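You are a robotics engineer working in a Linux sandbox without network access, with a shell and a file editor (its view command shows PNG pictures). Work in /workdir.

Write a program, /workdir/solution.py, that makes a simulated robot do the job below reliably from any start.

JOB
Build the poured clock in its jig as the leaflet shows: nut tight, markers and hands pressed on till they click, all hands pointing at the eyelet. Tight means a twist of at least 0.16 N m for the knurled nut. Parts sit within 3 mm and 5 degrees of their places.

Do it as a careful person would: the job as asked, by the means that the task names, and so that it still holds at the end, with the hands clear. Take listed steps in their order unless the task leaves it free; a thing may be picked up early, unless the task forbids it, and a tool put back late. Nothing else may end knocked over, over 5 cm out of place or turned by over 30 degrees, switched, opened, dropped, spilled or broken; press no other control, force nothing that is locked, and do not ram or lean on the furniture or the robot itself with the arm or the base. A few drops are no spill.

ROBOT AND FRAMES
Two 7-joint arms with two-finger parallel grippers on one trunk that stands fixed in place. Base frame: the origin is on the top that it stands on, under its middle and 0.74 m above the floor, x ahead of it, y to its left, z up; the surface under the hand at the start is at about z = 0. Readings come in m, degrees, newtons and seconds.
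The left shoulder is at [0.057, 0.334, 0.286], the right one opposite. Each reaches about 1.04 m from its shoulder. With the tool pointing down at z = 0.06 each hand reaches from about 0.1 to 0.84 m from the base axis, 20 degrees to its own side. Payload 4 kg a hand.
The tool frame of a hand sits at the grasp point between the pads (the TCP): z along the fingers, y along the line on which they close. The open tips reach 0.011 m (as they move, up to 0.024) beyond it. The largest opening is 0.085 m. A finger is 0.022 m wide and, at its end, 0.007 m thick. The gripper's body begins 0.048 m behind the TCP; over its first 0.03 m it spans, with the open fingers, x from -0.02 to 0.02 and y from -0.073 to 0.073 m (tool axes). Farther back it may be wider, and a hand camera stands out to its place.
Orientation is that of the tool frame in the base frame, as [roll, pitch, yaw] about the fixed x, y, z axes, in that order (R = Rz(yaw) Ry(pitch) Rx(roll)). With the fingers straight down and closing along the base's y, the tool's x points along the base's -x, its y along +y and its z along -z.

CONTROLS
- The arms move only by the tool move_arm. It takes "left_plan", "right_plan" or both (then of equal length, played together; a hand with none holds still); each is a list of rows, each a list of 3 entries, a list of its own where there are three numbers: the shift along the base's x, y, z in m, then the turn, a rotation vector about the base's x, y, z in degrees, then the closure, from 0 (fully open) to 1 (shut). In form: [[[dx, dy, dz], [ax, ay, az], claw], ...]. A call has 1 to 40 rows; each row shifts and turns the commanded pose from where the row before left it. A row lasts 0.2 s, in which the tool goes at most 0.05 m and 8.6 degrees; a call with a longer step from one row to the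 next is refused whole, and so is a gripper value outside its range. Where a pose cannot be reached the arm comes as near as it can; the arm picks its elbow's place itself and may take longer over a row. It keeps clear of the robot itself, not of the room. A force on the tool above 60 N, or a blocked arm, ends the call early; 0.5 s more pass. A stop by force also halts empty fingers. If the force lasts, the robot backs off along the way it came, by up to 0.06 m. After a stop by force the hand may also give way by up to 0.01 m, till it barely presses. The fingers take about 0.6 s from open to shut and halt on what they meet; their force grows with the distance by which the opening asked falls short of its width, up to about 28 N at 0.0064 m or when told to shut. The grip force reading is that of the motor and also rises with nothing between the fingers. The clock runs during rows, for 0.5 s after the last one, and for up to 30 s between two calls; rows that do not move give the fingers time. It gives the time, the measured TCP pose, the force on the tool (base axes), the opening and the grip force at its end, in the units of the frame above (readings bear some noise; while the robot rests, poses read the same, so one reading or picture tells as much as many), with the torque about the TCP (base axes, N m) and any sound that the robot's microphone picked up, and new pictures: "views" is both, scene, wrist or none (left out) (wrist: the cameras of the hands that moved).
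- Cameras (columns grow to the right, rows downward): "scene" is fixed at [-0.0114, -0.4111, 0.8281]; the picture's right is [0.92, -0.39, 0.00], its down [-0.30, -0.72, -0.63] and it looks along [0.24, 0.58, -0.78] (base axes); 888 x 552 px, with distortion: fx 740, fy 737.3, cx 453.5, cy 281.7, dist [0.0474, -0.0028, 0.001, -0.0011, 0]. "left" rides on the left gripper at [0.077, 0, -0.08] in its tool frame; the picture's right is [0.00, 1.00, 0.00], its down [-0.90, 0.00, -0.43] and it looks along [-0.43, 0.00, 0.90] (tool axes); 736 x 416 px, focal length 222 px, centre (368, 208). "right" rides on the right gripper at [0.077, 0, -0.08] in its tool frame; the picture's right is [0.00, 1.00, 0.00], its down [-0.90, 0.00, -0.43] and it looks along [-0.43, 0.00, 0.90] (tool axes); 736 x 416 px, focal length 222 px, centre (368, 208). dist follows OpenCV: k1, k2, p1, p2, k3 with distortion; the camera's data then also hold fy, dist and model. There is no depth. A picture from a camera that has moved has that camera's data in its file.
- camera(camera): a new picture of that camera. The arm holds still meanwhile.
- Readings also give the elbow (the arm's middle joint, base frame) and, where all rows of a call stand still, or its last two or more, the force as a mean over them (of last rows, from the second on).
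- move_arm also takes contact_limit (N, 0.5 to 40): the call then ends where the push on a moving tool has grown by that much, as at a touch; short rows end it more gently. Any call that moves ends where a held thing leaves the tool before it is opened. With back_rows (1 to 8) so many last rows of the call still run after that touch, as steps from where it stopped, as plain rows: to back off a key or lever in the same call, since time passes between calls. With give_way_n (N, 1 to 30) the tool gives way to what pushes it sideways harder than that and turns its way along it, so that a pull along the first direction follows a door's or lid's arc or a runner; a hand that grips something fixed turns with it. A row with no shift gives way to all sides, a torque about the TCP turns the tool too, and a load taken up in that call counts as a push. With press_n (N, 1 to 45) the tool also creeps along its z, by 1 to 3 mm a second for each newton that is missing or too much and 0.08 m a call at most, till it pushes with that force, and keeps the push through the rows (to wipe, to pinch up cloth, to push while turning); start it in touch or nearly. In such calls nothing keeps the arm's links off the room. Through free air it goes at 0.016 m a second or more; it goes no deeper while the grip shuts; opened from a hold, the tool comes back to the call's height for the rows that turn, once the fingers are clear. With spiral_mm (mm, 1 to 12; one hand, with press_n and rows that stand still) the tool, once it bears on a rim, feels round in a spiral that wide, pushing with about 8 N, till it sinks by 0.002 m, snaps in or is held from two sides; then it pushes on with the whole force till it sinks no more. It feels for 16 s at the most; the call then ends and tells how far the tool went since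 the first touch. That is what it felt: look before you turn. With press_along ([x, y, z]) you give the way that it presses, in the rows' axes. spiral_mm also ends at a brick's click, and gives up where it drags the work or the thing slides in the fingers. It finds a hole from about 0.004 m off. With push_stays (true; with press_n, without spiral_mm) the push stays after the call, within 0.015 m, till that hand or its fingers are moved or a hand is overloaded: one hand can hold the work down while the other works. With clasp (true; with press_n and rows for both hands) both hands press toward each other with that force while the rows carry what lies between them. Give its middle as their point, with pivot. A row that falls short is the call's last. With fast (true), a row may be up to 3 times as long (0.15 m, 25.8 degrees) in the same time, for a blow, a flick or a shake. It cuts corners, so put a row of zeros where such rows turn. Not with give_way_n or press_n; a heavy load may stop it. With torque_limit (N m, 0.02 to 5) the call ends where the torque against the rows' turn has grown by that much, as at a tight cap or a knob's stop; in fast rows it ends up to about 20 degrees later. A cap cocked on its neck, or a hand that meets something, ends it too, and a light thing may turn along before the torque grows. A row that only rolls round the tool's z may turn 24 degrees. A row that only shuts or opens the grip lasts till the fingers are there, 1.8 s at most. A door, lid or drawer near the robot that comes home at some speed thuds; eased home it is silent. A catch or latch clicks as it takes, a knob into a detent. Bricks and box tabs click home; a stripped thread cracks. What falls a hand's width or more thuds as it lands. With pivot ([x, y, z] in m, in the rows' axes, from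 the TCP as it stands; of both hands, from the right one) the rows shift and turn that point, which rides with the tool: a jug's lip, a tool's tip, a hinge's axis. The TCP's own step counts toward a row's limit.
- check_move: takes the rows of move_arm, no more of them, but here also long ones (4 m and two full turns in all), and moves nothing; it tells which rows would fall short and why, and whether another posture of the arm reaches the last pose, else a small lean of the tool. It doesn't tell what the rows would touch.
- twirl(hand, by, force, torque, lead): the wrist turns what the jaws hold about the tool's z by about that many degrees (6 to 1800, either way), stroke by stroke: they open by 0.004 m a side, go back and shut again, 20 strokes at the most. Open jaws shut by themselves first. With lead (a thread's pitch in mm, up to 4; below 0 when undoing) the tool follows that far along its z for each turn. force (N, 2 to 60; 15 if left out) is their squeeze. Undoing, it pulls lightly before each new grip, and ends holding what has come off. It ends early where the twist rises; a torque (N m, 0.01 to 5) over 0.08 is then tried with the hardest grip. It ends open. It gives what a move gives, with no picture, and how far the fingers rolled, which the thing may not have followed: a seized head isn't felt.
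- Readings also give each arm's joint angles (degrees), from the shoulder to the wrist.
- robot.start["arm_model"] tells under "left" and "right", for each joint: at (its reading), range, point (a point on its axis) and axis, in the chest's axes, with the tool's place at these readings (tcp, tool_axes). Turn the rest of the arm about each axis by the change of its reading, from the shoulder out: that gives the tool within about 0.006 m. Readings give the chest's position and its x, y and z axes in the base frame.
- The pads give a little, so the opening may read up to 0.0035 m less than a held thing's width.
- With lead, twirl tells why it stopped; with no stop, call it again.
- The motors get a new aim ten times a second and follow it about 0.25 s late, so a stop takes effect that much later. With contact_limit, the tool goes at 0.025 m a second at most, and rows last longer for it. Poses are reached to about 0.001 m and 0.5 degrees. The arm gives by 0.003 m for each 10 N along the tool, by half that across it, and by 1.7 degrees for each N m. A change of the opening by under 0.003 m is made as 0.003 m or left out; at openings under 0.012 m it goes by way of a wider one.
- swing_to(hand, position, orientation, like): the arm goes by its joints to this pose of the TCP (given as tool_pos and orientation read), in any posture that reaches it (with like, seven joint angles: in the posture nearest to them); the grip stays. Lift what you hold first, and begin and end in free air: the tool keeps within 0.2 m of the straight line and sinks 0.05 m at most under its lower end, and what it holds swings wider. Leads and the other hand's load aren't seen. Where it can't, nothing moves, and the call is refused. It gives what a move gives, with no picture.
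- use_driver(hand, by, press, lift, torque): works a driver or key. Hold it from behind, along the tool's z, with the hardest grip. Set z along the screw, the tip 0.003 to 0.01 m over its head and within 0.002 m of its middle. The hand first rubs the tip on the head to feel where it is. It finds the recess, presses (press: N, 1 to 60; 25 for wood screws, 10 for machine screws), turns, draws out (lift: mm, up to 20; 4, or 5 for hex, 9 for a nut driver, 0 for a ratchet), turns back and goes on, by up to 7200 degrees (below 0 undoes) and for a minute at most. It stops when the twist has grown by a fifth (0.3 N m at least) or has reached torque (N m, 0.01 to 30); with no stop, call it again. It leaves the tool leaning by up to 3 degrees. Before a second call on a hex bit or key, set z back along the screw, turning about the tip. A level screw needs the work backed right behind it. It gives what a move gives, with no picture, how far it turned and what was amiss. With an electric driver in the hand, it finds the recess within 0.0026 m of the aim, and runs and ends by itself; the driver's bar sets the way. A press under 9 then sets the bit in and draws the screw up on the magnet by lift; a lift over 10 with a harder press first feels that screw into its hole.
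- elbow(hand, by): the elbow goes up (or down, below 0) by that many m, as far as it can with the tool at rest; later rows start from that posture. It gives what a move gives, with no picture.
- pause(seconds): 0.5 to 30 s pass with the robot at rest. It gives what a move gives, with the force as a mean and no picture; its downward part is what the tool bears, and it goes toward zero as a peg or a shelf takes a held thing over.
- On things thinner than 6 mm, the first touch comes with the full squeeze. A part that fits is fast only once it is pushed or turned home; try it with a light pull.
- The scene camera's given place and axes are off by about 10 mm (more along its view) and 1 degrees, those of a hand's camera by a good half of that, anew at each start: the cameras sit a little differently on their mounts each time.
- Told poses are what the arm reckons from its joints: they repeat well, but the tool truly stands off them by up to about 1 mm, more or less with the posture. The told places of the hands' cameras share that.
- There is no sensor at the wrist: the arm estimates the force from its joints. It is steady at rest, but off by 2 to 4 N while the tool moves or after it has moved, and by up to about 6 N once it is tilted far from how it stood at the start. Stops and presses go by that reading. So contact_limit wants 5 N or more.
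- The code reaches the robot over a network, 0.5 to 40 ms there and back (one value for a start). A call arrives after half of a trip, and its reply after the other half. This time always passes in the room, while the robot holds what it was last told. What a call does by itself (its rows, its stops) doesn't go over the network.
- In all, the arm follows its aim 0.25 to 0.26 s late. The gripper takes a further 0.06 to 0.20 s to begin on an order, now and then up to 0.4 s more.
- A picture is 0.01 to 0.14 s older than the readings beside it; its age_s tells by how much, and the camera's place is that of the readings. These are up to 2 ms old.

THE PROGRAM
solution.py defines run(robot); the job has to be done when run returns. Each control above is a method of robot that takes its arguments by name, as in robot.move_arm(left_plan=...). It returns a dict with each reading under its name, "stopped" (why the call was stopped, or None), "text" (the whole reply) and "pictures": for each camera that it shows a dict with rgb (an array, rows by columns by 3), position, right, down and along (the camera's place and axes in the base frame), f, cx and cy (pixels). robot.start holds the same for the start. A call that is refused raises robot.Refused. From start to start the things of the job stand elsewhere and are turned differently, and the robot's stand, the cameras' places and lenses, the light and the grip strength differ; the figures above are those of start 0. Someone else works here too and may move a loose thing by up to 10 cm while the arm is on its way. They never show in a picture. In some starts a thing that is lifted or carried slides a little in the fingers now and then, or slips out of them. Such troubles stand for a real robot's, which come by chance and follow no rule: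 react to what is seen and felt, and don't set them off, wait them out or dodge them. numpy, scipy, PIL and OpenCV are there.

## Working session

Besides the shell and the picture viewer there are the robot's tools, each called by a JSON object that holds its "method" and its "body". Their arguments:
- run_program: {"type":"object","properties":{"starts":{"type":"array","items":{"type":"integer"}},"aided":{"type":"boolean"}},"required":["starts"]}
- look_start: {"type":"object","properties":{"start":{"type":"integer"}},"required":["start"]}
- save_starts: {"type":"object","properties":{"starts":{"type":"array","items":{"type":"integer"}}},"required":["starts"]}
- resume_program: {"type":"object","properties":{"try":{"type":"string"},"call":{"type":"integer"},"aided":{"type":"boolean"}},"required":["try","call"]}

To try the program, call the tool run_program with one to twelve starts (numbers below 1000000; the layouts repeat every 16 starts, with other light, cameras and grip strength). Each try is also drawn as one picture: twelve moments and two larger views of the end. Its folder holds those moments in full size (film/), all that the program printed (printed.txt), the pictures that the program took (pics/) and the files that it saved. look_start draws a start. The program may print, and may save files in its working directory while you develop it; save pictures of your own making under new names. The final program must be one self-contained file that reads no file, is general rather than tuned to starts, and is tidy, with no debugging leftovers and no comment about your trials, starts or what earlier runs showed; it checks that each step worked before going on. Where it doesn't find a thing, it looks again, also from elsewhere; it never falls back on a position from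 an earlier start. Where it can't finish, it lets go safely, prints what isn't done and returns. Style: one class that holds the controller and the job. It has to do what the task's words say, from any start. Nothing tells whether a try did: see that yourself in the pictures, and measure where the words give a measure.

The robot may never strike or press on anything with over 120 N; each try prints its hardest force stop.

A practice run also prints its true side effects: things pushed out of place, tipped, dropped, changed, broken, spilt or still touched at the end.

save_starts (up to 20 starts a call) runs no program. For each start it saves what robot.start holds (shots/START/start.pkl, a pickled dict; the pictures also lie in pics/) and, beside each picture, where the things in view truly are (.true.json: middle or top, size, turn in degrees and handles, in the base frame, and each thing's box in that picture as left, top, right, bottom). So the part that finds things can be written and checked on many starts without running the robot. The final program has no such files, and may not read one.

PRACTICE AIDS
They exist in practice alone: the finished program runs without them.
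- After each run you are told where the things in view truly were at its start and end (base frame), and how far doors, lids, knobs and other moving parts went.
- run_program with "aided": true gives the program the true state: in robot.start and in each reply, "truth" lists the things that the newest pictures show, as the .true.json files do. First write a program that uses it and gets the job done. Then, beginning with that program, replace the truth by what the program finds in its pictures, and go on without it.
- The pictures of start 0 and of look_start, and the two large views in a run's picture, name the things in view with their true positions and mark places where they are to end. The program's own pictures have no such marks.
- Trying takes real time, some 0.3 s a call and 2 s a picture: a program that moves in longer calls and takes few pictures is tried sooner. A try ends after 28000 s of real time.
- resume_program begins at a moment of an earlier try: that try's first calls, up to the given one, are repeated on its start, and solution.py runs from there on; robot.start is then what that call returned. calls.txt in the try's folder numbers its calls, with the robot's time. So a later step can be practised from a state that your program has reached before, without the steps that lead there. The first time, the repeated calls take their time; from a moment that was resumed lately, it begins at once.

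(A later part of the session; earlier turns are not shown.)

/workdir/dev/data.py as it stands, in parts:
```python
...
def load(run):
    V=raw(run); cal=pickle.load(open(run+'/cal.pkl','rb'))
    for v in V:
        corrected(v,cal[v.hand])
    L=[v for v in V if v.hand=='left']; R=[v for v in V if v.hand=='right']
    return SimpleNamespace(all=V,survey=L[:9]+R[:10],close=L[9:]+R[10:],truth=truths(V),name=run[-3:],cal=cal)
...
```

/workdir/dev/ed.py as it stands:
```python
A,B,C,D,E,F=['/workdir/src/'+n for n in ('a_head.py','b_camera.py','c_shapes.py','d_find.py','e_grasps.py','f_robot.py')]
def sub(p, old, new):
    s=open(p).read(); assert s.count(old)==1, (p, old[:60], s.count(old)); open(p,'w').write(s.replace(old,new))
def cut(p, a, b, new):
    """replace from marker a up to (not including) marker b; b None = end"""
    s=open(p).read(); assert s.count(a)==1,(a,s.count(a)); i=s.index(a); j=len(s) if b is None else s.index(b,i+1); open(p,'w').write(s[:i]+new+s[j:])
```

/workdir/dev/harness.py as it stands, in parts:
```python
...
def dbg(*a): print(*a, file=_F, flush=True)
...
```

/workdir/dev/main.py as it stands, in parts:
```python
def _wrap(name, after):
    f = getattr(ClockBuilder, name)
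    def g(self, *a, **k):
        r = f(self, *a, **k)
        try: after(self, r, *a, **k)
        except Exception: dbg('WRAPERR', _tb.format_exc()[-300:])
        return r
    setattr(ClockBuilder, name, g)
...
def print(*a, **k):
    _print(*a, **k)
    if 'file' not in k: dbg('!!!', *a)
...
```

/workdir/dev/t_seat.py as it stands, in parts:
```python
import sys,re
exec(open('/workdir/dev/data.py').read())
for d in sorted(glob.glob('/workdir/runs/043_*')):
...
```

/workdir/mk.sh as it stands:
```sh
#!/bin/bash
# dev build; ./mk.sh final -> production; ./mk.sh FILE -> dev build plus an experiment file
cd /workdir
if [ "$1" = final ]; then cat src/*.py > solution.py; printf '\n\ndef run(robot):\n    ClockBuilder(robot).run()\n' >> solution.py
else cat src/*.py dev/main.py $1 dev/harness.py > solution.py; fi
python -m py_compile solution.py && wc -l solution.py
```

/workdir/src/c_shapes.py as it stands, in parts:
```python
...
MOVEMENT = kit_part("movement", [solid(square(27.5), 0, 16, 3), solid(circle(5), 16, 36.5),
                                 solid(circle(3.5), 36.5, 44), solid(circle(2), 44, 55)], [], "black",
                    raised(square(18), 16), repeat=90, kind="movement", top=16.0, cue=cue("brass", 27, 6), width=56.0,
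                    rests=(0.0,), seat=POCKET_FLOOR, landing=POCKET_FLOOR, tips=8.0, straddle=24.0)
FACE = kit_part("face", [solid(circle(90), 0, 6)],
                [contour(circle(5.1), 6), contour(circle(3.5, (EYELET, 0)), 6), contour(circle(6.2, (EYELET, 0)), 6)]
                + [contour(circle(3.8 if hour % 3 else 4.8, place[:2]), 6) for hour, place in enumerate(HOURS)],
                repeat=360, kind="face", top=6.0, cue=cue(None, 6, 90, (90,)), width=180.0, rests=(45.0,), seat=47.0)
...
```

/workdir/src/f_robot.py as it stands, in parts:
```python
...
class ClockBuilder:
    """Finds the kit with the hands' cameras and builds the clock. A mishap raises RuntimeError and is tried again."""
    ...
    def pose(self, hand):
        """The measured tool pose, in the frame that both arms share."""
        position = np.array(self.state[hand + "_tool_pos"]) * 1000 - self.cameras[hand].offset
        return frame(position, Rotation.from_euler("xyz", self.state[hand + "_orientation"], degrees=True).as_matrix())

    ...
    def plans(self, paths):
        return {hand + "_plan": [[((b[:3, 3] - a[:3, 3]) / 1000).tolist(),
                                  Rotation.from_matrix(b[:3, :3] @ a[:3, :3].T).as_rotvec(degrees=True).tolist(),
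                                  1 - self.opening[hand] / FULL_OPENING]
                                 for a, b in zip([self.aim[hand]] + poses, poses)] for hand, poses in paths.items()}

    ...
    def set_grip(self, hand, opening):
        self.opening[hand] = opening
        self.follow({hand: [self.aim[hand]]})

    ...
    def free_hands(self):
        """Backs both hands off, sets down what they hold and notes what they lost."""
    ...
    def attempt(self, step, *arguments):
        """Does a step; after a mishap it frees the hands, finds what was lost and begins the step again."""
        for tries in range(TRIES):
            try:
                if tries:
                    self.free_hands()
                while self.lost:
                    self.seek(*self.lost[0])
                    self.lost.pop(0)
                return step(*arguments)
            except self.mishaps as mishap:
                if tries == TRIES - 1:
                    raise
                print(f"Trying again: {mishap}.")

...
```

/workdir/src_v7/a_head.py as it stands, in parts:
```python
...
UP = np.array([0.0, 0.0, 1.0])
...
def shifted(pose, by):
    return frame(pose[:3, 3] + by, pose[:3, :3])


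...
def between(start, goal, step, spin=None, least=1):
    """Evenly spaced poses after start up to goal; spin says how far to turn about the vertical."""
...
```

{"method": "run_program", "body": {"starts": [1000,1001,1002,1003,1004,1005,1006,1007,1008,1009]}}

```text
start 1000: the program crashed; ended at 109 s after 89 calls; force stops 0; side effects: none; picture: runs/048_start1000/film.png
truly, at the start (base frame, m): clock movement middle [0.489, 0.139, 0.027], turned 41.0 degrees; poured clock face middle [0.301, 0.261, 0.048], turned -119.0 degrees; rubber washer middle [0.443, -0.119, 0.018], turned -70.0 degrees; steel washer middle [0.461, -0.168, 0.017], turned -70.0 degrees; large hour marker middle [0.074, -0.09, 0.008], turned 80.0 degrees; small hour marker middle [0.12, -0.071, 0.008], turned -82.0 degrees; small hour marker middle [0.323, -0.203, 0.016], turned -87.0 degrees; large hour marker middle [0.156, -0.332, 0.008], turned 148.0 degrees; small hour marker middle [0.32, -0.127, 0.016], turned -87.0 degrees; small hour marker middle [0.282, -0.166, 0.016], turned -93.0 degrees; large hour marker middle [0.106, -0.169, 0.008], turned 142.0 degrees; small hour marker middle [0.375, -0.265, 0.008], turned -64.0 degrees; small hour marker middle [0.17, -0.074, 0.008], turned 70.0 degrees; large hour marker middle [0.368, -0.162, 0.008], turned 146.0 degrees; small hour marker middle [0.243, -0.305, 0.007], turned 156.0 degrees; small hour marker middle [0.063, -0.145, 0.008], turned -167.0 degrees
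truly, at the end (base frame, m): clock movement middle [0.489, 0.139, 0.027], turned 41.0 degrees; poured clock face middle [0.301, 0.261, 0.048], turned -119.0 degrees; rubber washer middle [0.443, -0.119, 0.018], turned -70.0 degrees; steel washer middle [0.461, -0.168, 0.017], turned -70.0 degrees; large hour marker middle [0.074, -0.09, 0.008], turned 80.0 degrees; small hour marker middle [0.12, -0.071, 0.008], turned -82.0 degrees; small hour marker middle [0.323, -0.203, 0.016], turned -87.0 degrees; large hour marker middle [0.156, -0.332, 0.008], turned 148.0 degrees; small hour marker middle [0.32, -0.127, 0.016], turned -87.0 degrees; small hour marker middle [0.282, -0.166, 0.016], turned -93.0 degrees; large hour marker middle [0.106, -0.169, 0.008], turned 142.0 degrees; small hour marker middle [0.375, -0.265, 0.008], turned -64.0 degrees; small hour marker middle [0.17, -0.074, 0.008], turned 70.0 degrees; large hour marker middle [0.368, -0.162, 0.008], turned 146.0 degrees; small hour marker middle [0.243, -0.305, 0.007], turned 156.0 degrees; small hour marker middle [0.063, -0.145, 0.008], turned -167.0 degrees
Traceback (most recent call last):
  File "solution.py", line 1651, in run
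    ClockBuilder(robot).run()
    ~~~~~~~~~~~~~~~~~~~~~~~^^
  File "solution.py", line 1638, in run
    self.attempt(*steps[0][1:])
    ~~~~~~~~~~~~^^^^^^^^^^^^^^^
  File "solution.py", line 1412, in attempt
    return step(*arguments)
  File "solution.py", line 1486, in mount_movement
    hand = self.fetch(MOVEMENT)
  File "solution.py", line 1380, in fetch
    things = [thing for thing in self.loose if thing.part is part] or [self.seek(part)]
                                                                       ~~~~~~~~~^^^^^^
  File "solution.py", line 1196, in seek
    levels |= {thing.pose[2, 3] + thing.part.top for thing in known if thing.part.kind in ("face", "movement")}
                                                                       ^^^^^^^^^^^^^^^
AttributeError: 'types.SimpleNamespace' object has no attribute 'kind'

start 1001: the program ran to its end; ended at 911 s after 587 calls; force stops 0; side effects: none; picture: runs/048_start1001/film.png
truly, at the start (base frame, m): clock movement middle [0.444, 0.202, 0.027], turned -91.0 degrees; poured clock face middle [0.256, 0.246, 0.048], turned -121.0 degrees; rubber washer middle [0.429, -0.135, 0.018], turned -72.0 degrees; steel washer middle [0.444, -0.185, 0.017], turned -72.0 degrees; small hour marker middle [0.318, -0.219, 0.016], turned -90.0 degrees; large hour marker middle [0.249, -0.305, 0.008], turned -113.0 degrees; small hour marker middle [0.263, -0.103, 0.008], turned 162.0 degrees; small hour marker middle [0.201, -0.142, 0.008], turned 5.0 degrees; large hour marker middle [0.147, -0.189, 0.008], turned -40.0 degrees; small hour marker middle [0.318, -0.257, 0.016], turned -90.0 degrees; small hour marker middle [0.17, -0.112, 0.008], turned 74.0 degrees; large hour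 marker middle [0.318, -0.181, 0.016], turned -90.0 degrees; small hour marker middle [0.242, -0.219, 0.016], turned -90.0 degrees; small hour marker middle [0.31, -0.289, 0.008], turned 26.0 degrees; knurled nut middle [0.46, -0.234, 0.02], turned -72.0 degrees; hour hand middle [0.459, 0.079, 0.017], turned -86.0 degrees
truly, at the end (base frame, m): poured clock face middle [0.315, 0.001, 0.05], turned -91.0 degrees; steel washer middle [0.315, 0.001, 0.054], turned -75.0 degrees; large hour marker middle [0.313, -0.073, 0.055], turned -100.0 degrees; small hour marker middle [0.25, -0.035, 0.055], turned -83.0 degrees; small hour marker middle [0.251, 0.039, 0.055], turned -48.0 degrees; large hour marker middle [0.316, 0.075, 0.055], turned 103.0 degrees; small hour marker middle [0.378, -0.037, 0.055], turned 172.0 degrees; small hour marker middle [0.35, -0.064, 0.055], turned 25.0 degrees; large hour marker middle [0.241, 0.003, 0.055], turned -43.0 degrees; small hour marker middle [0.353, 0.065, 0.055], turned -70.0 degrees; small hour marker middle [0.276, -0.062, 0.055], turned 73.0 degrees; large hour marker middle [0.389, 0.0, 0.055], turned -91.0 degrees; small hour marker middle [0.279, 0.066, 0.055], turned -89.0 degrees; small hour marker middle [0.379, 0.037, 0.055], turned 26.0 degrees; knurled nut middle [0.314, 0.001, 0.058], turned -90.0 degrees; hour hand middle [0.335, 0.0, 0.068], turned -92.0 degrees
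The clock is built.

start 1002: the program ran to its end; ended at 878 s after 594 calls; force stops 0; side effects: none; picture: runs/048_start1002/film.png
truly, at the start (base frame, m): clock movement middle [0.427, 0.268, 0.027], turned -77.0 degrees; poured clock face middle [0.265, 0.149, 0.048], turned -81.0 degrees; rubber washer middle [0.468, -0.209, 0.018], turned -85.0 degrees; steel washer middle [0.472, -0.261, 0.017], turned -85.0 degrees; large hour marker middle [0.189, -0.035, 0.008], turned 173.0 degrees; small hour marker middle [0.12, -0.066, 0.008], turned -121.0 degrees; small hour marker middle [0.407, -0.186, 0.008], turned 26.0 degrees; large hour marker middle [0.084, -0.208, 0.008], turned -130.0 degrees; small hour marker middle [0.439, -0.147, 0.008], turned -94.0 degrees; small hour marker middle [0.242, -0.231, 0.016], turned -90.0 degrees; large hour marker middle [0.143, -0.161, 0.008], turned -8.0 degrees; small hour marker middle [0.411, -0.303, 0.008], turned -106.0 degrees; small hour marker middle [0.316, -0.144, 0.008], turned 64.0 degrees; large hour marker middle [0.318, -0.231, 0.016], turned -90.0 degrees; small hour marker middle [0.078, -0.247, 0.008], turned 130.0 degrees; small hour marker middle [0.282, -0.368, 0.006], turned 0.0 degrees
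truly, at the end (base frame, m): poured clock face middle [0.315, -0.05, 0.05], turned -90.0 degrees; steel washer middle [0.315, -0.05, 0.054], turned -85.0 degrees; large hour marker middle [0.389, -0.05, 0.056], turned 172.0 degrees; small hour marker middle [0.251, -0.013, 0.055], turned -122.0 degrees; small hour marker middle [0.278, -0.114, 0.056], turned 25.0 degrees; large hour marker middle [0.315, 0.024, 0.056], turned -71.0 degrees; small hour marker middle [0.352, -0.114, 0.056], turned -94.0 degrees; small hour marker middle [0.251, -0.087, 0.056], turned -90.0 degrees; large hour marker middle [0.241, -0.05, 0.056], turned -7.0 degrees; small hour marker middle [0.278, 0.014, 0.055], turned -106.0 degrees; small hour marker middle [0.379, -0.087, 0.056], turned 64.0 degrees; large hour marker middle [0.315, -0.124, 0.056], turned -91.0 degrees; small hour marker middle [0.352, 0.014, 0.056], turned -11.0 degrees; small hour marker middle [0.379, -0.013, 0.056], turned -71.0 degrees; knurled nut middle [0.316, -0.05, 0.059], turned -13.0 degrees; hour hand middle [0.337, -0.05, 0.068], turned -88.0 degrees
The clock is built.

start 1003: the program crashed; ended at 482 s after 308 calls; force stops 0; side effects: none; picture: runs/048_start1003/film.png
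truly, at the start (base frame, m): clock movement middle [0.442, 0.11, 0.027], turned -14.0 degrees; poured clock face middle [0.219, 0.14, 0.048], turned -67.0 degrees; rubber washer middle [0.412, -0.183, 0.018], turned -78.0 degrees; steel washer middle [0.423, -0.233, 0.017], turned -78.0 degrees; large hour marker middle [0.106, -0.035, 0.008], turned 104.0 degrees; small hour marker middle [0.178, -0.147, 0.008], turned -83.0 degrees; small hour marker middle [0.318, -0.269, 0.016], turned -90.0 degrees; large hour marker middle [0.137, -0.177, 0.008], turned 65.0 degrees; small hour marker middle [0.354, -0.163, 0.008], turned -128.0 degrees; small hour marker middle [0.26, -0.143, 0.008], turned 40.0 degrees; large hour marker middle [0.127, -0.256, 0.008], turned -7.0 degrees; small hour marker middle [0.318, -0.307, 0.016], turned -90.0 degrees; small hour marker middle [0.175, -0.113, 0.008], turned 144.0 degrees; large hour marker middle [0.318, -0.231, 0.016], turned -90.0 degrees; small hour marker middle [0.175, -0.243, 0.006], turned -115.0 degrees; small hour marker middle [0.28, -0.307, 0.016], turned -90.0 degrees
truly, at the end (base frame, m): clock movement middle [0.315, -0.05, 0.055], turned 90.0 degrees; poured clock face middle [0.315, -0.05, 0.05], turned -91.0 degrees; steel washer middle [0.316, -0.05, 0.054], turned -79.0 degrees; large hour marker middle [0.314, -0.124, 0.055], turned 103.0 degrees; small hour marker middle [0.178, -0.147, 0.008], turned -83.0 degrees; small hour marker middle [0.318, -0.269, 0.016], turned -90.0 degrees; large hour marker middle [0.137, -0.177, 0.008], turned 65.0 degrees; small hour marker middle [0.354, -0.163, 0.008], turned -128.0 degrees; small hour marker middle [0.26, -0.143, 0.008], turned 40.0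 degrees; large hour marker middle [0.127, -0.256, 0.008], turned -7.0 degrees; small hour marker middle [0.318, -0.307, 0.016], turned -90.0 degrees; small hour marker middle [0.175, -0.113, 0.008], turned 144.0 degrees; large hour marker middle [0.389, -0.051, 0.055], turned -50.0 degrees; small hour marker middle [0.175, -0.243, 0.006], turned -115.0 degrees; small hour marker middle [0.28, -0.307, 0.016], turned -90.0 degrees; knurled nut middle [0.315, -0.05, 0.058], turned -89.0 degrees
Traceback (most recent call last):
  File "solution.py", line 1651, in run
    ClockBuilder(robot).run()
    ~~~~~~~~~~~~~~~~~~~~~~~^^
  File "solution.py", line 1638, in run
    self.attempt(*steps[0][1:])
    ~~~~~~~~~~~~^^^^^^^^^^^^^^^
  File "solution.py", line 1412, in attempt
    return step(*arguments)
  File "solution.py", line 1616, in mount_marker
    hand = self.fetch(SMALL if hour % 3 else LARGE, HOURS[hour])
  File "solution.py", line 1381, in fetch
    grasp = self.pick(min(things, key=lambda thing: apart(place_of(thing), self.clock[:3, 3])), able)
  File "solution.py", line 1286, in pick
    doubted, thing = thing, self.seek(thing.part, place_of(thing))
                            ~~~~~~~~~^^^^^^^^^^^^^^^^^^^^^^^^^^^^^
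  File "solution.py", line 1196, in seek
    levels |= {thing.pose[2, 3] + thing.part.top for thing in known if thing.part.kind in ("face", "movement")}
                                                                       ^^^^^^^^^^^^^^^
AttributeError: 'types.SimpleNamespace' object has no attribute 'kind'

start 1004: the program crashed; ended at 143 s after 93 calls; force stops 0; side effects: none; picture: runs/048_start1004/film.png
truly, at the start (base frame, m): clock movement middle [0.467, 0.155, 0.027], turned -153.0 degrees; poured clock face middle [0.308, 0.14, 0.048], turned -79.0 degrees; rubber washer middle [0.444, -0.17, 0.018], turned -73.0 degrees; steel washer middle [0.459, -0.22, 0.017], turned -73.0 degrees; large hour marker middle [0.154, -0.02, 0.008], turned 17.0 degrees; small hour marker middle [0.199, -0.069, 0.008], turned 142.0 degrees; small hour marker middle [0.359, -0.313, 0.008], turned -165.0 degrees; large hour marker middle [0.165, -0.227, 0.008], turned -119.0 degrees; small hour marker middle [0.318, -0.193, 0.016], turned -90.0 degrees; small hour marker middle [0.329, -0.139, 0.008], turned -60.0 degrees; large hour marker middle [0.136, -0.189, 0.008], turned 141.0 degrees; small hour marker middle [0.318, -0.307, 0.016], turned -90.0 degrees; small hour marker middle [0.154, -0.075, 0.008], turned -147.0 degrees; large hour marker middle [0.384, -0.166, 0.008], turned 117.0 degrees; small hour marker middle [0.242, -0.269, 0.016], turned -90.0 degrees; small hour marker middle [0.28, -0.307, 0.016], turned -90.0 degrees
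truly, at the end (base frame, m): clock movement middle [0.467, 0.155, 0.027], turned -153.0 degrees; poured clock face middle [0.308, 0.14, 0.048], turned -79.0 degrees; rubber washer middle [0.444, -0.17, 0.018], turned -73.0 degrees; steel washer middle [0.459, -0.22, 0.017], turned -73.0 degrees; large hour marker middle [0.154, -0.02, 0.008], turned 17.0 degrees; small hour marker middle [0.199, -0.069, 0.008], turned 142.0 degrees; small hour marker middle [0.359, -0.313, 0.008], turned -165.0 degrees; large hour marker middle [0.165, -0.227, 0.008], turned -119.0 degrees; small hour marker middle [0.318, -0.193, 0.016], turned -90.0 degrees; small hour marker middle [0.334, -0.141, 0.006], turned -114.0 degrees; large hour marker middle [0.136, -0.189, 0.008], turned 141.0 degrees; small hour marker middle [0.318, -0.307, 0.016], turned -90.0 degrees; small hour marker middle [0.154, -0.075, 0.008], turned -147.0 degrees; large hour marker middle [0.384, -0.166, 0.008], turned 117.0 degrees; small hour marker middle [0.242, -0.269, 0.016], turned -90.0 degrees; small hour marker middle [0.28, -0.307, 0.016], turned -90.0 degrees
Trying again: the fingers missed the small marker.
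Traceback (most recent call last):
  File "solution.py", line 1651, in run
    ClockBuilder(robot).run()
    ~~~~~~~~~~~~~~~~~~~~~~~^^
  File "solution.py", line 1638, in run
    self.attempt(*steps[0][1:])
    ~~~~~~~~~~~~^^^^^^^^^^^^^^^
  File "solution.py", line 1410, in attempt
    self.seek(*self.lost[0])
    ~~~~~~~~~^^^^^^^^^^^^^^^
  File "solution.py", line 1196, in seek
    levels |= {thing.pose[2, 3] + thing.part.top for thing in known if thing.part.kind in ("face", "movement")}
                                                                       ^^^^^^^^^^^^^^^
AttributeError: 'types.SimpleNamespace' object has no attribute 'kind'

start 1005: the program crashed; ended at 243 s after 166 calls; force stops 0; side effects: none; picture: runs/048_start1005/film.png
truly, at the start (base frame, m): clock movement middle [0.453, 0.295, 0.027], turned -176.0 degrees; poured clock face middle [0.26, 0.214, 0.048], turned -67.0 degrees; rubber washer middle [0.447, -0.131, 0.018], turned -91.0 degrees; steel washer middle [0.446, -0.183, 0.017], turned -91.0 degrees; large hour marker middle [0.164, -0.114, 0.008], turned -29.0 degrees; small hour marker middle [0.188, -0.014, 0.008], turned -39.0 degrees; small hour marker middle [0.328, -0.237, 0.016], turned -89.0 degrees; large hour marker middle [0.253, -0.277, 0.016], turned -89.0 degrees; small hour marker middle [0.327, -0.161, 0.016], turned -89.0 degrees; small hour marker middle [0.135, -0.171, 0.008], turned -82.0 degrees; large hour marker middle [0.29, -0.238, 0.016], turned -89.0 degrees; small hour marker middle [0.329, -0.275, 0.016], turned -89.0 degrees; small hour marker middle [0.204, -0.126, 0.008], turned -22.0 degrees; large hour marker middle [0.328, -0.199, 0.016], turned -89.0 degrees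; small hour marker middle [0.252, -0.239, 0.016], turned -89.0 degrees; small hour marker middle [0.133, -0.256, 0.008], turned 31.0 degrees
truly, at the end (base frame, m): clock movement middle [0.315, 0.0, 0.055], turned 180.0 degrees; poured clock face middle [0.315, 0.0, 0.05], turned -90.0 degrees; steel washer middle [0.316, 0.0, 0.054], turned -61.0 degrees; large hour marker middle [0.164, -0.114, 0.008], turned -29.0 degrees; small hour marker middle [0.188, -0.014, 0.008], turned -39.0 degrees; small hour marker middle [0.328, -0.237, 0.016], turned -89.0 degrees; large hour marker middle [0.253, -0.277, 0.016], turned -89.0 degrees; small hour marker middle [0.327, -0.161, 0.016], turned -89.0 degrees; small hour marker middle [0.135, -0.171, 0.008], turned -82.0 degrees; large hour marker middle [0.29, -0.238, 0.016], turned -89.0 degrees; small hour marker middle [0.329, -0.275, 0.016], turned -89.0 degrees; small hour marker middle [0.204, -0.126, 0.008], turned -22.0 degrees; large hour marker middle [0.328, -0.199, 0.016], turned -89.0 degrees; small hour marker middle [0.252, -0.239, 0.016], turned -89.0 degrees; small hour marker middle [0.133, -0.256, 0.008], turned 31.0 degrees; knurled nut middle [0.436, -0.22, 0.017], turned -90.0 degrees
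Trying again: the nut left the fingers.
Traceback (most recent call last):
  File "solution.py", line 1651, in run
    ClockBuilder(robot).run()
    ~~~~~~~~~~~~~~~~~~~~~~~^^
  File "solution.py", line 1638, in run
    self.attempt(*steps[0][1:])
    ~~~~~~~~~~~~^^^^^^^^^^^^^^^
  File "solution.py", line 1410, in attempt
    self.seek(*self.lost[0])
    ~~~~~~~~~^^^^^^^^^^^^^^^
  File "solution.py", line 1196, in seek
    levels |= {thing.pose[2, 3] + thing.part.top for thing in known if thing.part.kind in ("face", "movement")}
                                                                       ^^^^^^^^^^^^^^^
AttributeError: 'types.SimpleNamespace' object has no attribute 'kind'

start 1006: the program crashed; ended at 590 s after 374 calls; force stops 0; side effects: none; picture: runs/048_start1006/film.png
truly, at the start (base frame, m): clock movement middle [0.358, 0.21, 0.027], turned 17.0 degrees; poured clock face middle [0.185, 0.143, 0.048], turned -115.0 degrees; rubber washer middle [0.433, -0.2, 0.018], turned -91.0 degrees; steel washer middle [0.432, -0.252, 0.017], turned -91.0 degrees; large hour marker middle [0.13, -0.081, 0.008], turned 81.0 degrees; small hour marker middle [0.142, -0.114, 0.008], turned 143.0 degrees; small hour marker middle [0.268, -0.269, 0.016], turned -90.0 degrees; large hour marker middle [0.192, -0.307, 0.016], turned -90.0 degrees; small hour marker middle [0.2, -0.157, 0.008], turned 42.0 degrees; small hour marker middle [0.149, -0.293, 0.008], turned -95.0 degrees; large hour marker middle [0.352, -0.181, 0.008], turned -91.0 degrees; small hour marker middle [0.268, -0.307, 0.016], turned -90.0 degrees; small hour marker middle [0.273, -0.151, 0.008], turned 106.0 degrees; large hour marker middle [0.268,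 -0.231, 0.016], turned -90.0 degrees; small hour marker middle [0.192, -0.269, 0.016], turned -90.0 degrees; small hour marker middle [0.334, -0.301, 0.008], turned 54.0 degrees
truly, at the end (base frame, m): clock movement middle [0.265, -0.05, 0.055], turned 91.0 degrees; poured clock face middle [0.265, -0.05, 0.05], turned -90.0 degrees; steel washer middle [0.265, -0.049, 0.054], turned -121.0 degrees; large hour marker middle [0.339, -0.05, 0.055], turned 71.0 degrees; small hour marker middle [0.142, -0.114, 0.008], turned 143.0 degrees; small hour marker middle [0.268, -0.269, 0.016], turned -90.0 degrees; large hour marker middle [0.113, -0.045, 0.008], turned -131.0 degrees; small hour marker middle [0.2, -0.157, 0.008], turned 42.0 degrees; small hour marker middle [0.149, -0.293, 0.008], turned -95.0 degrees; large hour marker middle [0.265, -0.124, 0.055], turned -89.0 degrees; small hour marker middle [0.268, -0.307, 0.016], turned -90.0 degrees; small hour marker middle [0.399, 0.04, 0.008], turned 106.0 degrees; large hour marker middle [0.191, -0.05, 0.055], turned -90.0 degrees; small hour marker middle [0.192, -0.269, 0.016], turned -90.0 degrees; small hour marker middle [0.334, -0.301, 0.008], turned 54.0 degrees; knurled nut middle [0.265, -0.05, 0.058], turned -137.0 degrees
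Trying again: the nut binds before it is down.
Trying again: the large marker left the fingers.
Traceback (most recent call last):
  File "solution.py", line 1651, in run
    ClockBuilder(robot).run()
    ~~~~~~~~~~~~~~~~~~~~~~~^^
  File "solution.py", line 1638, in run
    self.attempt(*steps[0][1:])
    ~~~~~~~~~~~~^^^^^^^^^^^^^^^
  File "solution.py", line 1410, in attempt
    self.seek(*self.lost[0])
    ~~~~~~~~~^^^^^^^^^^^^^^^
  File "solution.py", line 1196, in seek
    levels |= {thing.pose[2, 3] + thing.part.top for thing in known if thing.part.kind in ("face", "movement")}
                                                                       ^^^^^^^^^^^^^^^
AttributeError: 'types.SimpleNamespace' object has no attribute 'kind'

start 1007: the program crashed; ended at 488 s after 334 calls; force stops 0; side effects: none; picture: runs/048_start1007/film.png
truly, at the start (base frame, m): clock movement middle [0.42, 0.243, 0.027], turned -138.0 degrees; poured clock face middle [0.256, 0.31, 0.048], turned -80.0 degrees; rubber washer middle [0.392, -0.088, 0.018], turned -105.0 degrees; steel washer middle [0.379, -0.139, 0.017], turned -105.0 degrees; large hour marker middle [0.153, 0.052, 0.008], turned 131.0 degrees; small hour marker middle [0.181, -0.049, 0.008], turned -57.0 degrees; small hour marker middle [0.268, -0.169, 0.016], turned -90.0 degrees; large hour marker middle [0.115, -0.243, 0.008], turned 2.0 degrees; small hour marker middle [0.371, -0.024, 0.008], turned -175.0 degrees; small hour marker middle [0.096, -0.07, 0.008], turned -48.0 degrees; large hour marker middle [0.116, -0.021, 0.008], turned -52.0 degrees; small hour marker middle [0.303, -0.163, 0.008], turned -69.0 degrees; small hour marker middle [0.151, -0.006, 0.008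], turned -156.0 degrees; large hour marker middle [0.3, -0.127, 0.008], turned 109.0 degrees; small hour marker middle [0.192, -0.169, 0.016], turned -90.0 degrees; small hour marker middle [0.254, -0.245, 0.008], turned 160.0 degrees
truly, at the end (base frame, m): clock movement middle [0.265, 0.05, 0.055], turned 179.0 degrees; poured clock face middle [0.265, 0.049, 0.05], turned -89.0 degrees; large hour marker middle [0.339, 0.051, 0.055], turned 130.0 degrees; small hour marker middle [0.181, -0.049, 0.008], turned -57.0 degrees; small hour marker middle [0.268, -0.169, 0.016], turned -90.0 degrees; large hour marker middle [0.115, -0.243, 0.008], turned 2.0 degrees; small hour marker middle [0.371, -0.024, 0.008], turned -175.0 degrees; small hour marker middle [0.096, -0.07, 0.008], turned -48.0 degrees; large hour marker middle [0.267, -0.025, 0.055], turned -52.0 degrees; small hour marker middle [0.303, -0.163, 0.008], turned -69.0 degrees; small hour marker middle [0.151, -0.006, 0.008], turned -156.0 degrees; large hour marker middle [0.191, 0.048, 0.055], turned 108.0 degrees; small hour marker middle [0.192, -0.169, 0.016], turned -90.0 degrees; small hour marker middle [0.254, -0.245, 0.008], turned 160.0 degrees; knurled nut middle [0.265, 0.05, 0.058], turned -129.0 degrees; hour hand middle [0.399, 0.125, 0.017], turned -85.0 degrees
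Traceback (most recent call last):
  File "solution.py", line 1651, in run
    ClockBuilder(robot).run()
    ~~~~~~~~~~~~~~~~~~~~~~~^^
  File "solution.py", line 1638, in run
    self.attempt(*steps[0][1:])
    ~~~~~~~~~~~~^^^^^^^^^^^^^^^
  File "solution.py", line 1412, in attempt
    return step(*arguments)
  File "solution.py", line 1616, in mount_marker
    hand = self.fetch(SMALL if hour % 3 else LARGE, HOURS[hour])
  File "solution.py", line 1381, in fetch
    grasp = self.pick(min(things, key=lambda thing: apart(place_of(thing), self.clock[:3, 3])), able)
  File "solution.py", line 1286, in pick
    doubted, thing = thing, self.seek(thing.part, place_of(thing))
                            ~~~~~~~~~^^^^^^^^^^^^^^^^^^^^^^^^^^^^^
  File "solution.py", line 1196, in seek
    levels |= {thing.pose[2, 3] + thing.part.top for thing in known if thing.part.kind in ("face", "movement")}
                                                                       ^^^^^^^^^^^^^^^
AttributeError: 'types.SimpleNamespace' object has no attribute 'kind'

start 1008: the program crashed; ended at 633 s after 417 calls; force stops 0; side effects: none; picture: runs/048_start1008/film.png
truly, at the start (base frame, m): clock movement middle [0.476, 0.229, 0.027], turned 13.0 degrees; poured clock face middle [0.26, 0.285, 0.048], turned -99.0 degrees; rubber washer middle [0.43, -0.066, 0.018], turned -113.0 degrees; steel washer middle [0.409, -0.113, 0.017], turned -113.0 degrees; large hour marker middle [0.147, 0.091, 0.008], turned 172.0 degrees; small hour marker middle [0.28, -0.081, 0.016], turned -90.0 degrees; small hour marker middle [0.191, -0.129, 0.008], turned -71.0 degrees; large hour marker middle [0.182, 0.0, 0.008], turned 153.0 degrees; small hour marker middle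 [0.359, -0.009, 0.008], turned 158.0 degrees; small hour marker middle [0.242, -0.081, 0.016], turned -90.0 degrees; large hour marker middle [0.092, -0.01, 0.008], turned -142.0 degrees; small hour marker middle [0.318, -0.157, 0.016], turned -90.0 degrees; small hour marker middle [0.145, 0.001, 0.008], turned 3.0 degrees; large hour marker middle [0.318, -0.081, 0.016], turned -90.0 degrees; small hour marker middle [0.121, -0.09, 0.008], turned -78.0 degrees; small hour marker middle [0.175, -0.225, 0.008], turned -42.0 degrees
truly, at the end (base frame, m): clock movement middle [0.315, 0.1, 0.055], turned 89.0 degrees; poured clock face middle [0.315, 0.1, 0.05], turned -89.0 degrees; steel washer middle [0.315, 0.1, 0.054], turned -112.0 degrees; large hour marker middle [0.316, 0.026, 0.055], turned 172.0 degrees; small hour marker middle [0.353, 0.036, 0.055], turned -50.0 degrees; small hour marker middle [0.191, -0.129, 0.008], turned -71.0 degrees; large hour marker middle [0.389, 0.101, 0.055], turned 134.0 degrees; small hour marker middle [0.38, 0.064, 0.055], turned 158.0 degrees; small hour marker middle [0.279, 0.036, 0.055], turned -90.0 degrees; large hour marker middle [0.315, 0.174, 0.055], turned -143.0 degrees; small hour marker middle [0.318, -0.157, 0.016], turned -90.0 degrees; small hour marker middle [0.167, 0.033, 0.008], turned -32.0 degrees; large hour marker middle [0.241, 0.099, 0.055], turned -91.0 degrees; small hour marker middle [0.121, -0.09, 0.008], turned -78.0 degrees; small hour marker middle [0.175, -0.225, 0.008], turned -42.0 degrees; knurled nut middle [0.315, 0.1, 0.058], turned -130.0 degrees
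Trying again: the small marker left the fingers.
Traceback (most recent call last):
  File "solution.py", line 1651, in run
    ClockBuilder(robot).run()
    ~~~~~~~~~~~~~~~~~~~~~~~^^
  File "solution.py", line 1638, in run
    self.attempt(*steps[0][1:])
    ~~~~~~~~~~~~^^^^^^^^^^^^^^^
  File "solution.py", line 1410, in attempt
    self.seek(*self.lost[0])
    ~~~~~~~~~^^^^^^^^^^^^^^^
  File "solution.py", line 1196, in seek
    levels |= {thing.pose[2, 3] + thing.part.top for thing in known if thing.part.kind in ("face", "movement")}
                                                                       ^^^^^^^^^^^^^^^
AttributeError: 'types.SimpleNamespace' object has no attribute 'kind'

start 1009: the program crashed; ended at 438 s after 276 calls; force stops 0; side effects: none; picture: runs/048_start1009/film.png
truly, at the start (base frame, m): clock movement middle [0.407, 0.206, 0.027], turned 92.0 degrees; poured clock face middle [0.244, 0.195, 0.048], turned -71.0 degrees; rubber washer middle [0.411, -0.21, 0.018], turned -62.0 degrees; steel washer middle [0.435, -0.256, 0.017], turned -62.0 degrees; large hour marker middle [0.164, -0.228, 0.008], turned 53.0 degrees; small hour marker middle [0.18, -0.031, 0.008], turned 12.0 degrees; small hour marker middle [0.318, -0.269, 0.016], turned -90.0 degrees; large hour marker middle [0.017, -0.168, 0.008], turned -137.0 degrees; small hour marker middle [0.467, -0.103, 0.008], turned 142.0 degrees; small hour marker middle [0.142, -0.144, 0.008], turned -131.0 degrees; large hour marker middle [0.28, -0.269, 0.016], turned -90.0 degrees; small hour marker middle [0.304, -0.336, 0.008], turned 15.0 degrees; small hour marker middle [0.191, -0.147, 0.008], turned -128.0 degrees; large hour marker middle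 [0.189, -0.084, 0.008], turned 138.0 degrees; small hour marker middle [0.242, -0.269, 0.016], turned -90.0 degrees; small hour marker middle [0.092, -0.186, 0.008], turned 157.0 degrees
truly, at the end (base frame, m): clock movement middle [0.315, -0.05, 0.055], turned 89.0 degrees; poured clock face middle [0.315, -0.049, 0.05], turned -91.0 degrees; steel washer middle [0.315, -0.05, 0.054], turned -124.0 degrees; large hour marker middle [0.164, -0.228, 0.008], turned 53.0 degrees; small hour marker middle [0.18, -0.031, 0.008], turned 12.0 degrees; small hour marker middle [0.318, -0.269, 0.016], turned -90.0 degrees; large hour marker middle [0.017, -0.168, 0.008], turned -137.0 degrees; small hour marker middle [0.467, -0.103, 0.008], turned 142.0 degrees; small hour marker middle [0.142, -0.144, 0.008], turned -131.0 degrees; large hour marker middle [0.28, -0.269, 0.016], turned -90.0 degrees; small hour marker middle [0.304, -0.336, 0.008], turned 15.0 degrees; small hour marker middle [0.191, -0.147, 0.008], turned -128.0 degrees; large hour marker middle [0.13, -0.031, 0.008], turned 48.0 degrees; small hour marker middle [0.242, -0.269, 0.016], turned -90.0 degrees; small hour marker middle [0.092, -0.186, 0.008], turned 157.0 degrees; knurled nut middle [0.315, -0.05, 0.058], turned -76.0 degrees
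Traceback (most recent call last):
  File "solution.py", line 1651, in run
    ClockBuilder(robot).run()
    ~~~~~~~~~~~~~~~~~~~~~~~^^
  File "solution.py", line 1638, in run
    self.attempt(*steps[0][1:])
    ~~~~~~~~~~~~^^^^^^^^^^^^^^^
  File "solution.py", line 1412, in attempt
    return step(*arguments)
  File "solution.py", line 1616, in mount_marker
    hand = self.fetch(SMALL if hour % 3 else LARGE, HOURS[hour])
  File "solution.py", line 1381, in fetch
    grasp = self.pick(min(things, key=lambda thing: apart(place_of(thing), self.clock[:3, 3])), able)
  File "solution.py", line 1286, in pick
    doubted, thing = thing, self.seek(thing.part, place_of(thing))
                            ~~~~~~~~~^^^^^^^^^^^^^^^^^^^^^^^^^^^^^
  File "solution.py", line 1196, in seek
    levels |= {thing.pose[2, 3] + thing.part.top for thing in known if thing.part.kind in ("face", "movement")}
                                                                       ^^^^^^^^^^^^^^^
AttributeError: 'types.SimpleNamespace' object has no attribute 'kind'
```

```bash
cd /workdir && cat > /tmp/e3.py <<'EOF'
import sys; sys.path.insert(0,'/workdir/dev')
from ed import *
sub(F, '''            levels |= {thing.pose[2, 3] + thing.part.top for thing in known if thing.part.kind in ("face", "movement")}
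''', '''            levels |= {thing.pose[2, 3] + base.top for base in (FACE, MOVEMENT) for thing in known if thing.part is base}
''')
sub(F, '''        except self.mishaps as mishap:
            print(f"Gave up''', '''        except Exception as mishap:  # whatever went wrong, the hands have to let go safely
            print(f"Gave up''')
EOF
python /tmp/e3.py; awk 'length>120{print FILENAME":"FNR":"length": "$0}' src/*.py
cat > dev/x29.py <<'EOF'
# realistic forced drops: the fingers open at a random row of the real carry path
import os as _os
_start = int(_os.getcwd().split('start')[-1])
_rng = np.random.default_rng(_start + 7)
DROPS = {'movement': int(_start % 3 == 0), 'rubber washer': 1, 'steel washer': 2, 'nut': 1, 'large marker': 1, 'small marker': 1}
STEPS = (0, 1, 2, 3, 4, 5, 6, 7, 8, 9, 12)
_line_up, _follow = ClockBuilder.line_up, ClockBuilder.follow
_on = []
def line_up(self, *a):
    _on.append(1)
    try: return _line_up(self, *a)
    finally: _on.clear()
def follow(self, paths, **options):
    hand = next(iter(paths)); load = self.load[hand]; path = paths[hand]
    if _on and load and DROPS.get(load.part.name, 0) and 5 < len(path) and not options:
        DROPS[load.part.name] -= 1
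        path = path[:36]
        n = int(_rng.integers(0, len(path) - 1))
        path = (path + [path[-1]] * 3)[:n + 4]
        plan = self.plans({hand: path})
        for row in plan[hand + '_plan'][n:]: row[2] = 1 - min(85, load.width + 14) / 85
        dbg('  * DROP', load.part.name, 'row %d of %d' % (n, len(paths[hand])), path[n + 1][:3, 3])
        self.state = self.robot.move_arm(**plan)
        self.aim[hand] = self.pose(hand)
        keep, self.opening[hand] = self.opening[hand], min(85, load.width + 14)
        _follow(self, {hand: between(self.aim[hand], shifted(self.aim[hand], 25 * UP), 20)})
        self.set_grip(hand, keep)
        return False
    return _follow(self, paths, **options)
ClockBuilder.line_up, ClockBuilder.follow = line_up, follow
_steps = ClockBuilder.steps
ClockBuilder.steps = lambda self: [s for i, s in enumerate(_steps(self)) if i in STEPS]
_attempt = ClockBuilder.attempt
def attempt(self, step, *a):
    try: return _attempt(self, step, *a)
    except self.mishaps as m:
        print('FAILED STEP', m); self.lost = []
        with suppress(*self.mishaps): self.free_hands()
        self.lost = []
    except Exception:
        print(_tb.format_exc()); raise
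ClockBuilder.attempt = attempt
_wrap('is_seated', lambda s, r, h, p, q: dbg('  * is_seated', p.name, r))
TRIES = 8
EOF
./mk.sh dev/x29.py; cat dev/harness.py | head -60
```

```text
src/f_robot.py:320:121:             levels |= {thing.pose[2, 3] + base.top for base in (FACE, MOVEMENT) for thing in known if thing.part is base}
1806 solution.py


# ======== DEV HARNESS
import pickle as _pk, time as _tm, traceback as _tb
np.set_printoptions(precision=1, suppress=True, linewidth=200)
_F = open('dbg.txt', 'w')
def dbg(*a): print(*a, file=_F, flush=True)
class Spy:
    def __init__(s, robot):
        s.r = robot; s.start = robot.start; s.Refused = robot.Refused; s.n = 0; s.st = robot.start; s.pics = []; s.truth = robot.start.get('truth'); s.t0 = _tm.time()
    def __getattr__(s, name):
        def call(**kw):
            s.n += 1
            try: r = getattr(s.r, name)(**kw)
            except s.Refused as e:
                dbg('#%d' % s.n, name, 'REFUSED', str(e)[:200]); raise
            if 'time' in r: s.st = r
            if r.get('truth'): s.truth = r['truth']
            if name == 'camera':
                h = kw['camera']; p = {k: v for k, v in r['pictures'][h].items() if k != 'rgb'}
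                p.update(n=s.n, hand=h, truth=r.get('truth'), st={k: v for k, v in s.st.items() if k not in ('pictures', 'text', 'truth', 'arm_model')})
                s.pics.append(p); dbg('#%d cam %s' % (s.n, h[0]))
            elif name == 'check_move':
                if 'every row' not in r['text']: dbg('#%d check' % s.n, r['text'][:230].replace('\n', ' | '))
            else:
                hs = [h for h in HANDS if h + '_plan' in kw or kw.get('hand') == h]
                ex = [l[:110] for l in r['text'].split('\n') if not l.startswith(('time', 'left', 'right', 'chest'))]
                opt = {k: v for k, v in kw.items() if not k.endswith('_plan') and k not in ('hand', 'position', 'orientation', 'like')}
                dbg('#%d t%.0f' % (s.n, r['time']), name[:5], *['%s %s %s w%.1f F%s q%s' % (h[0], np.array(r[h + '_tool_pos']) * 1000, np.round(r[h + '_orientation']).astype(int), r[h + '_grip_width'] * 1000, np.array(r[h + '_ft_force']), np.round(r[h + '_joint angles']).astype(int)) for h in hs], opt or '', ex or '')
            return r
        return call
    def save(s):
        _pk.dump(s.pics, open('log.pkl', 'wb')); dbg('REAL %.0f s, cpu %.0f s, %d pics, %.0f MB' % (_tm.time() - s.t0, _tm.process_time(), len(s.pics), __import__('resource').getrusage(0).ru_maxrss / 1000))
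def run(robot):
    spy = Spy(robot)
    try: dev_main(spy)
    except Exception:
        dbg(_tb.format_exc()); print(_tb.format_exc()[-600:])
    spy.save()
```

```bash
cd /workdir && cat dev/data.py; ls runs/048_start1000/pics | head -5; ls runs/048_start1000; ls runs/043_start83; grep -n "" runs/048_start1006/calls.txt | sed -n 185,200p | cut -c1-200
```

```text
import pickle,glob,os,sys,time
for f in sorted(glob.glob('/workdir/src/*.py')): exec(compile(open(f).read(),f,'exec'))
np.set_printoptions(precision=2,suppress=True,linewidth=170)
RUNS=sorted(glob.glob('/workdir/runs/019_*'))
def raw(run):
    V=[]
    files=sorted([f for f in glob.glob(run+'/pics/*.png') if not os.path.basename(f).startswith('000')],key=lambda f:int(os.path.basename(f).split('_')[0]))
    P=pickle.load(open(run+'/log.pkl','rb')); files=files[-len(P):]
    for p,f in zip(P,files):
        p['rgb']=cv2.imread(f)[:,:,::-1]
        h=p['hand']; st=p['st']; v=view_from(p,SimpleNamespace(mount=np.eye(4),offset=np.zeros(3),grey=np.full(3,128.)),frame(np.array(st[h+'_tool_pos'])*1000,Rotation.from_euler('xyz',st[h+'_orientation'],degrees=True).as_matrix()),st[h+'_grip_width']*1000); v.hand=p['hand']; v.truth=p['truth']; v.st=p['st']; v.n=p['n']; V.append(v)
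    return V
def truths(V):
    T=[]
    for v in V:
        for t in v.truth or []:
            c=np.array(t['centre'])*1000
            if not any(u['name']==t['name'] and np.linalg.norm(u['c']-c)<4 for u in T): T.append(dict(t,c=c))
    return T
def tile(ims,cols,out='/workdir/v/a.png'):
    ims=[np.clip(i,0,255).astype(np.uint8) for i in ims]
    ims=[np.dstack([i]*3) if i.ndim==2 else i[:,:,::-1] for i in ims]
    while len(ims)%cols: ims.append(0*ims[0])
    cv2.imwrite(out,np.vstack([np.hstack(ims[i:i+cols]) for i in range(0,len(ims),cols)]))
def load(run):
    V=raw(run); cal=pickle.load(open(run+'/cal.pkl','rb'))
    for v in V:
        corrected(v,cal[v.hand])
    L=[v for v in V if v.hand=='left']; R=[v for v in V if v.hand=='right']
    return SimpleNamespace(all=V,survey=L[:9]+R[:10],close=L[9:]+R[10:],truth=truths(V),name=run[-3:],cal=cal)
def crop(v,p,half=30,z=3):
    c=project(v,p); M=np.array([[z,0,half*z-c[0]*z],[0,z,half*z-c[1]*z]],float)
    return cv2.warpAffine(colours(v),M,(2*half*z,2*half*z),flags=cv2.INTER_CUBIC),M
def tcp(v): return np.array(v.st[v.hand+'_tool_pos'])*1000
if os.path.exists('/workdir/v/a.png'): os.remove('/workdir/v/a.png')

def draw(v,f,half=30,z=3,col=(255,0,255)):
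    im,M=crop(v,f.place+UP*f.part.top/2,half,z); im=np.clip(im,0,255).astype(np.uint8)
    for u in projected_edges(v,f.part,f.pose)[1]@M[:,:2].T+M[:,2]: cv2.circle(im,tuple(np.round(u*16).astype(int)),12,col,-1,cv2.LINE_AA,4)
    return im
000_left.json
000_left.png
000_right.json
000_right.png
000_scene.json
calls.txt
film
film.png
pics
printed.txt
solution.py
cal.pkl
calls.txt
dbg.txt
film
film.png
log.pkl
pics
printed.txt
solution.py
state1.pkl
state12.pkl
state2.pkl
state3.pkl
state4.pkl
state5.pkl
state6.pkl
state7.pkl
state8.pkl
185:185 299.5 s camera
186:186 301.7 s move_arm
187:187 303.4 s move_arm
188:188 304.6 s move_arm
189:189 305.7 s move_arm
190:190 305.8 s check_move
191:191 310.2 s move_arm
192:192 310.2 s camera
193:193 311.1 s move_arm
194:194 313.9 s move_arm
195:195 322.4 s move_arm
196:196 323.4 s move_arm
197:197 324.3 s move_arm
198:198 325.7 s move_arm
199:199 325.7 s camera
200:200 325.8 s check_move
```

```bash
cd /workdir && cat > /tmp/e4.py <<'EOF'
import sys; sys.path.insert(0,'/workdir/dev')
from ed import *
sub(F, '''            levels |= {thing.pose[2, 3] + base.top for base in (FACE, MOVEMENT) for thing in known if thing.part is base}
''', '''            levels |= {thing.pose[2, 3] + flat.top
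                       for flat in (FACE, MOVEMENT) for thing in known if thing.part is flat}
''')
EOF
python /tmp/e4.py; ./mk.sh dev/x29.py
```

```text
1807 solution.py
```

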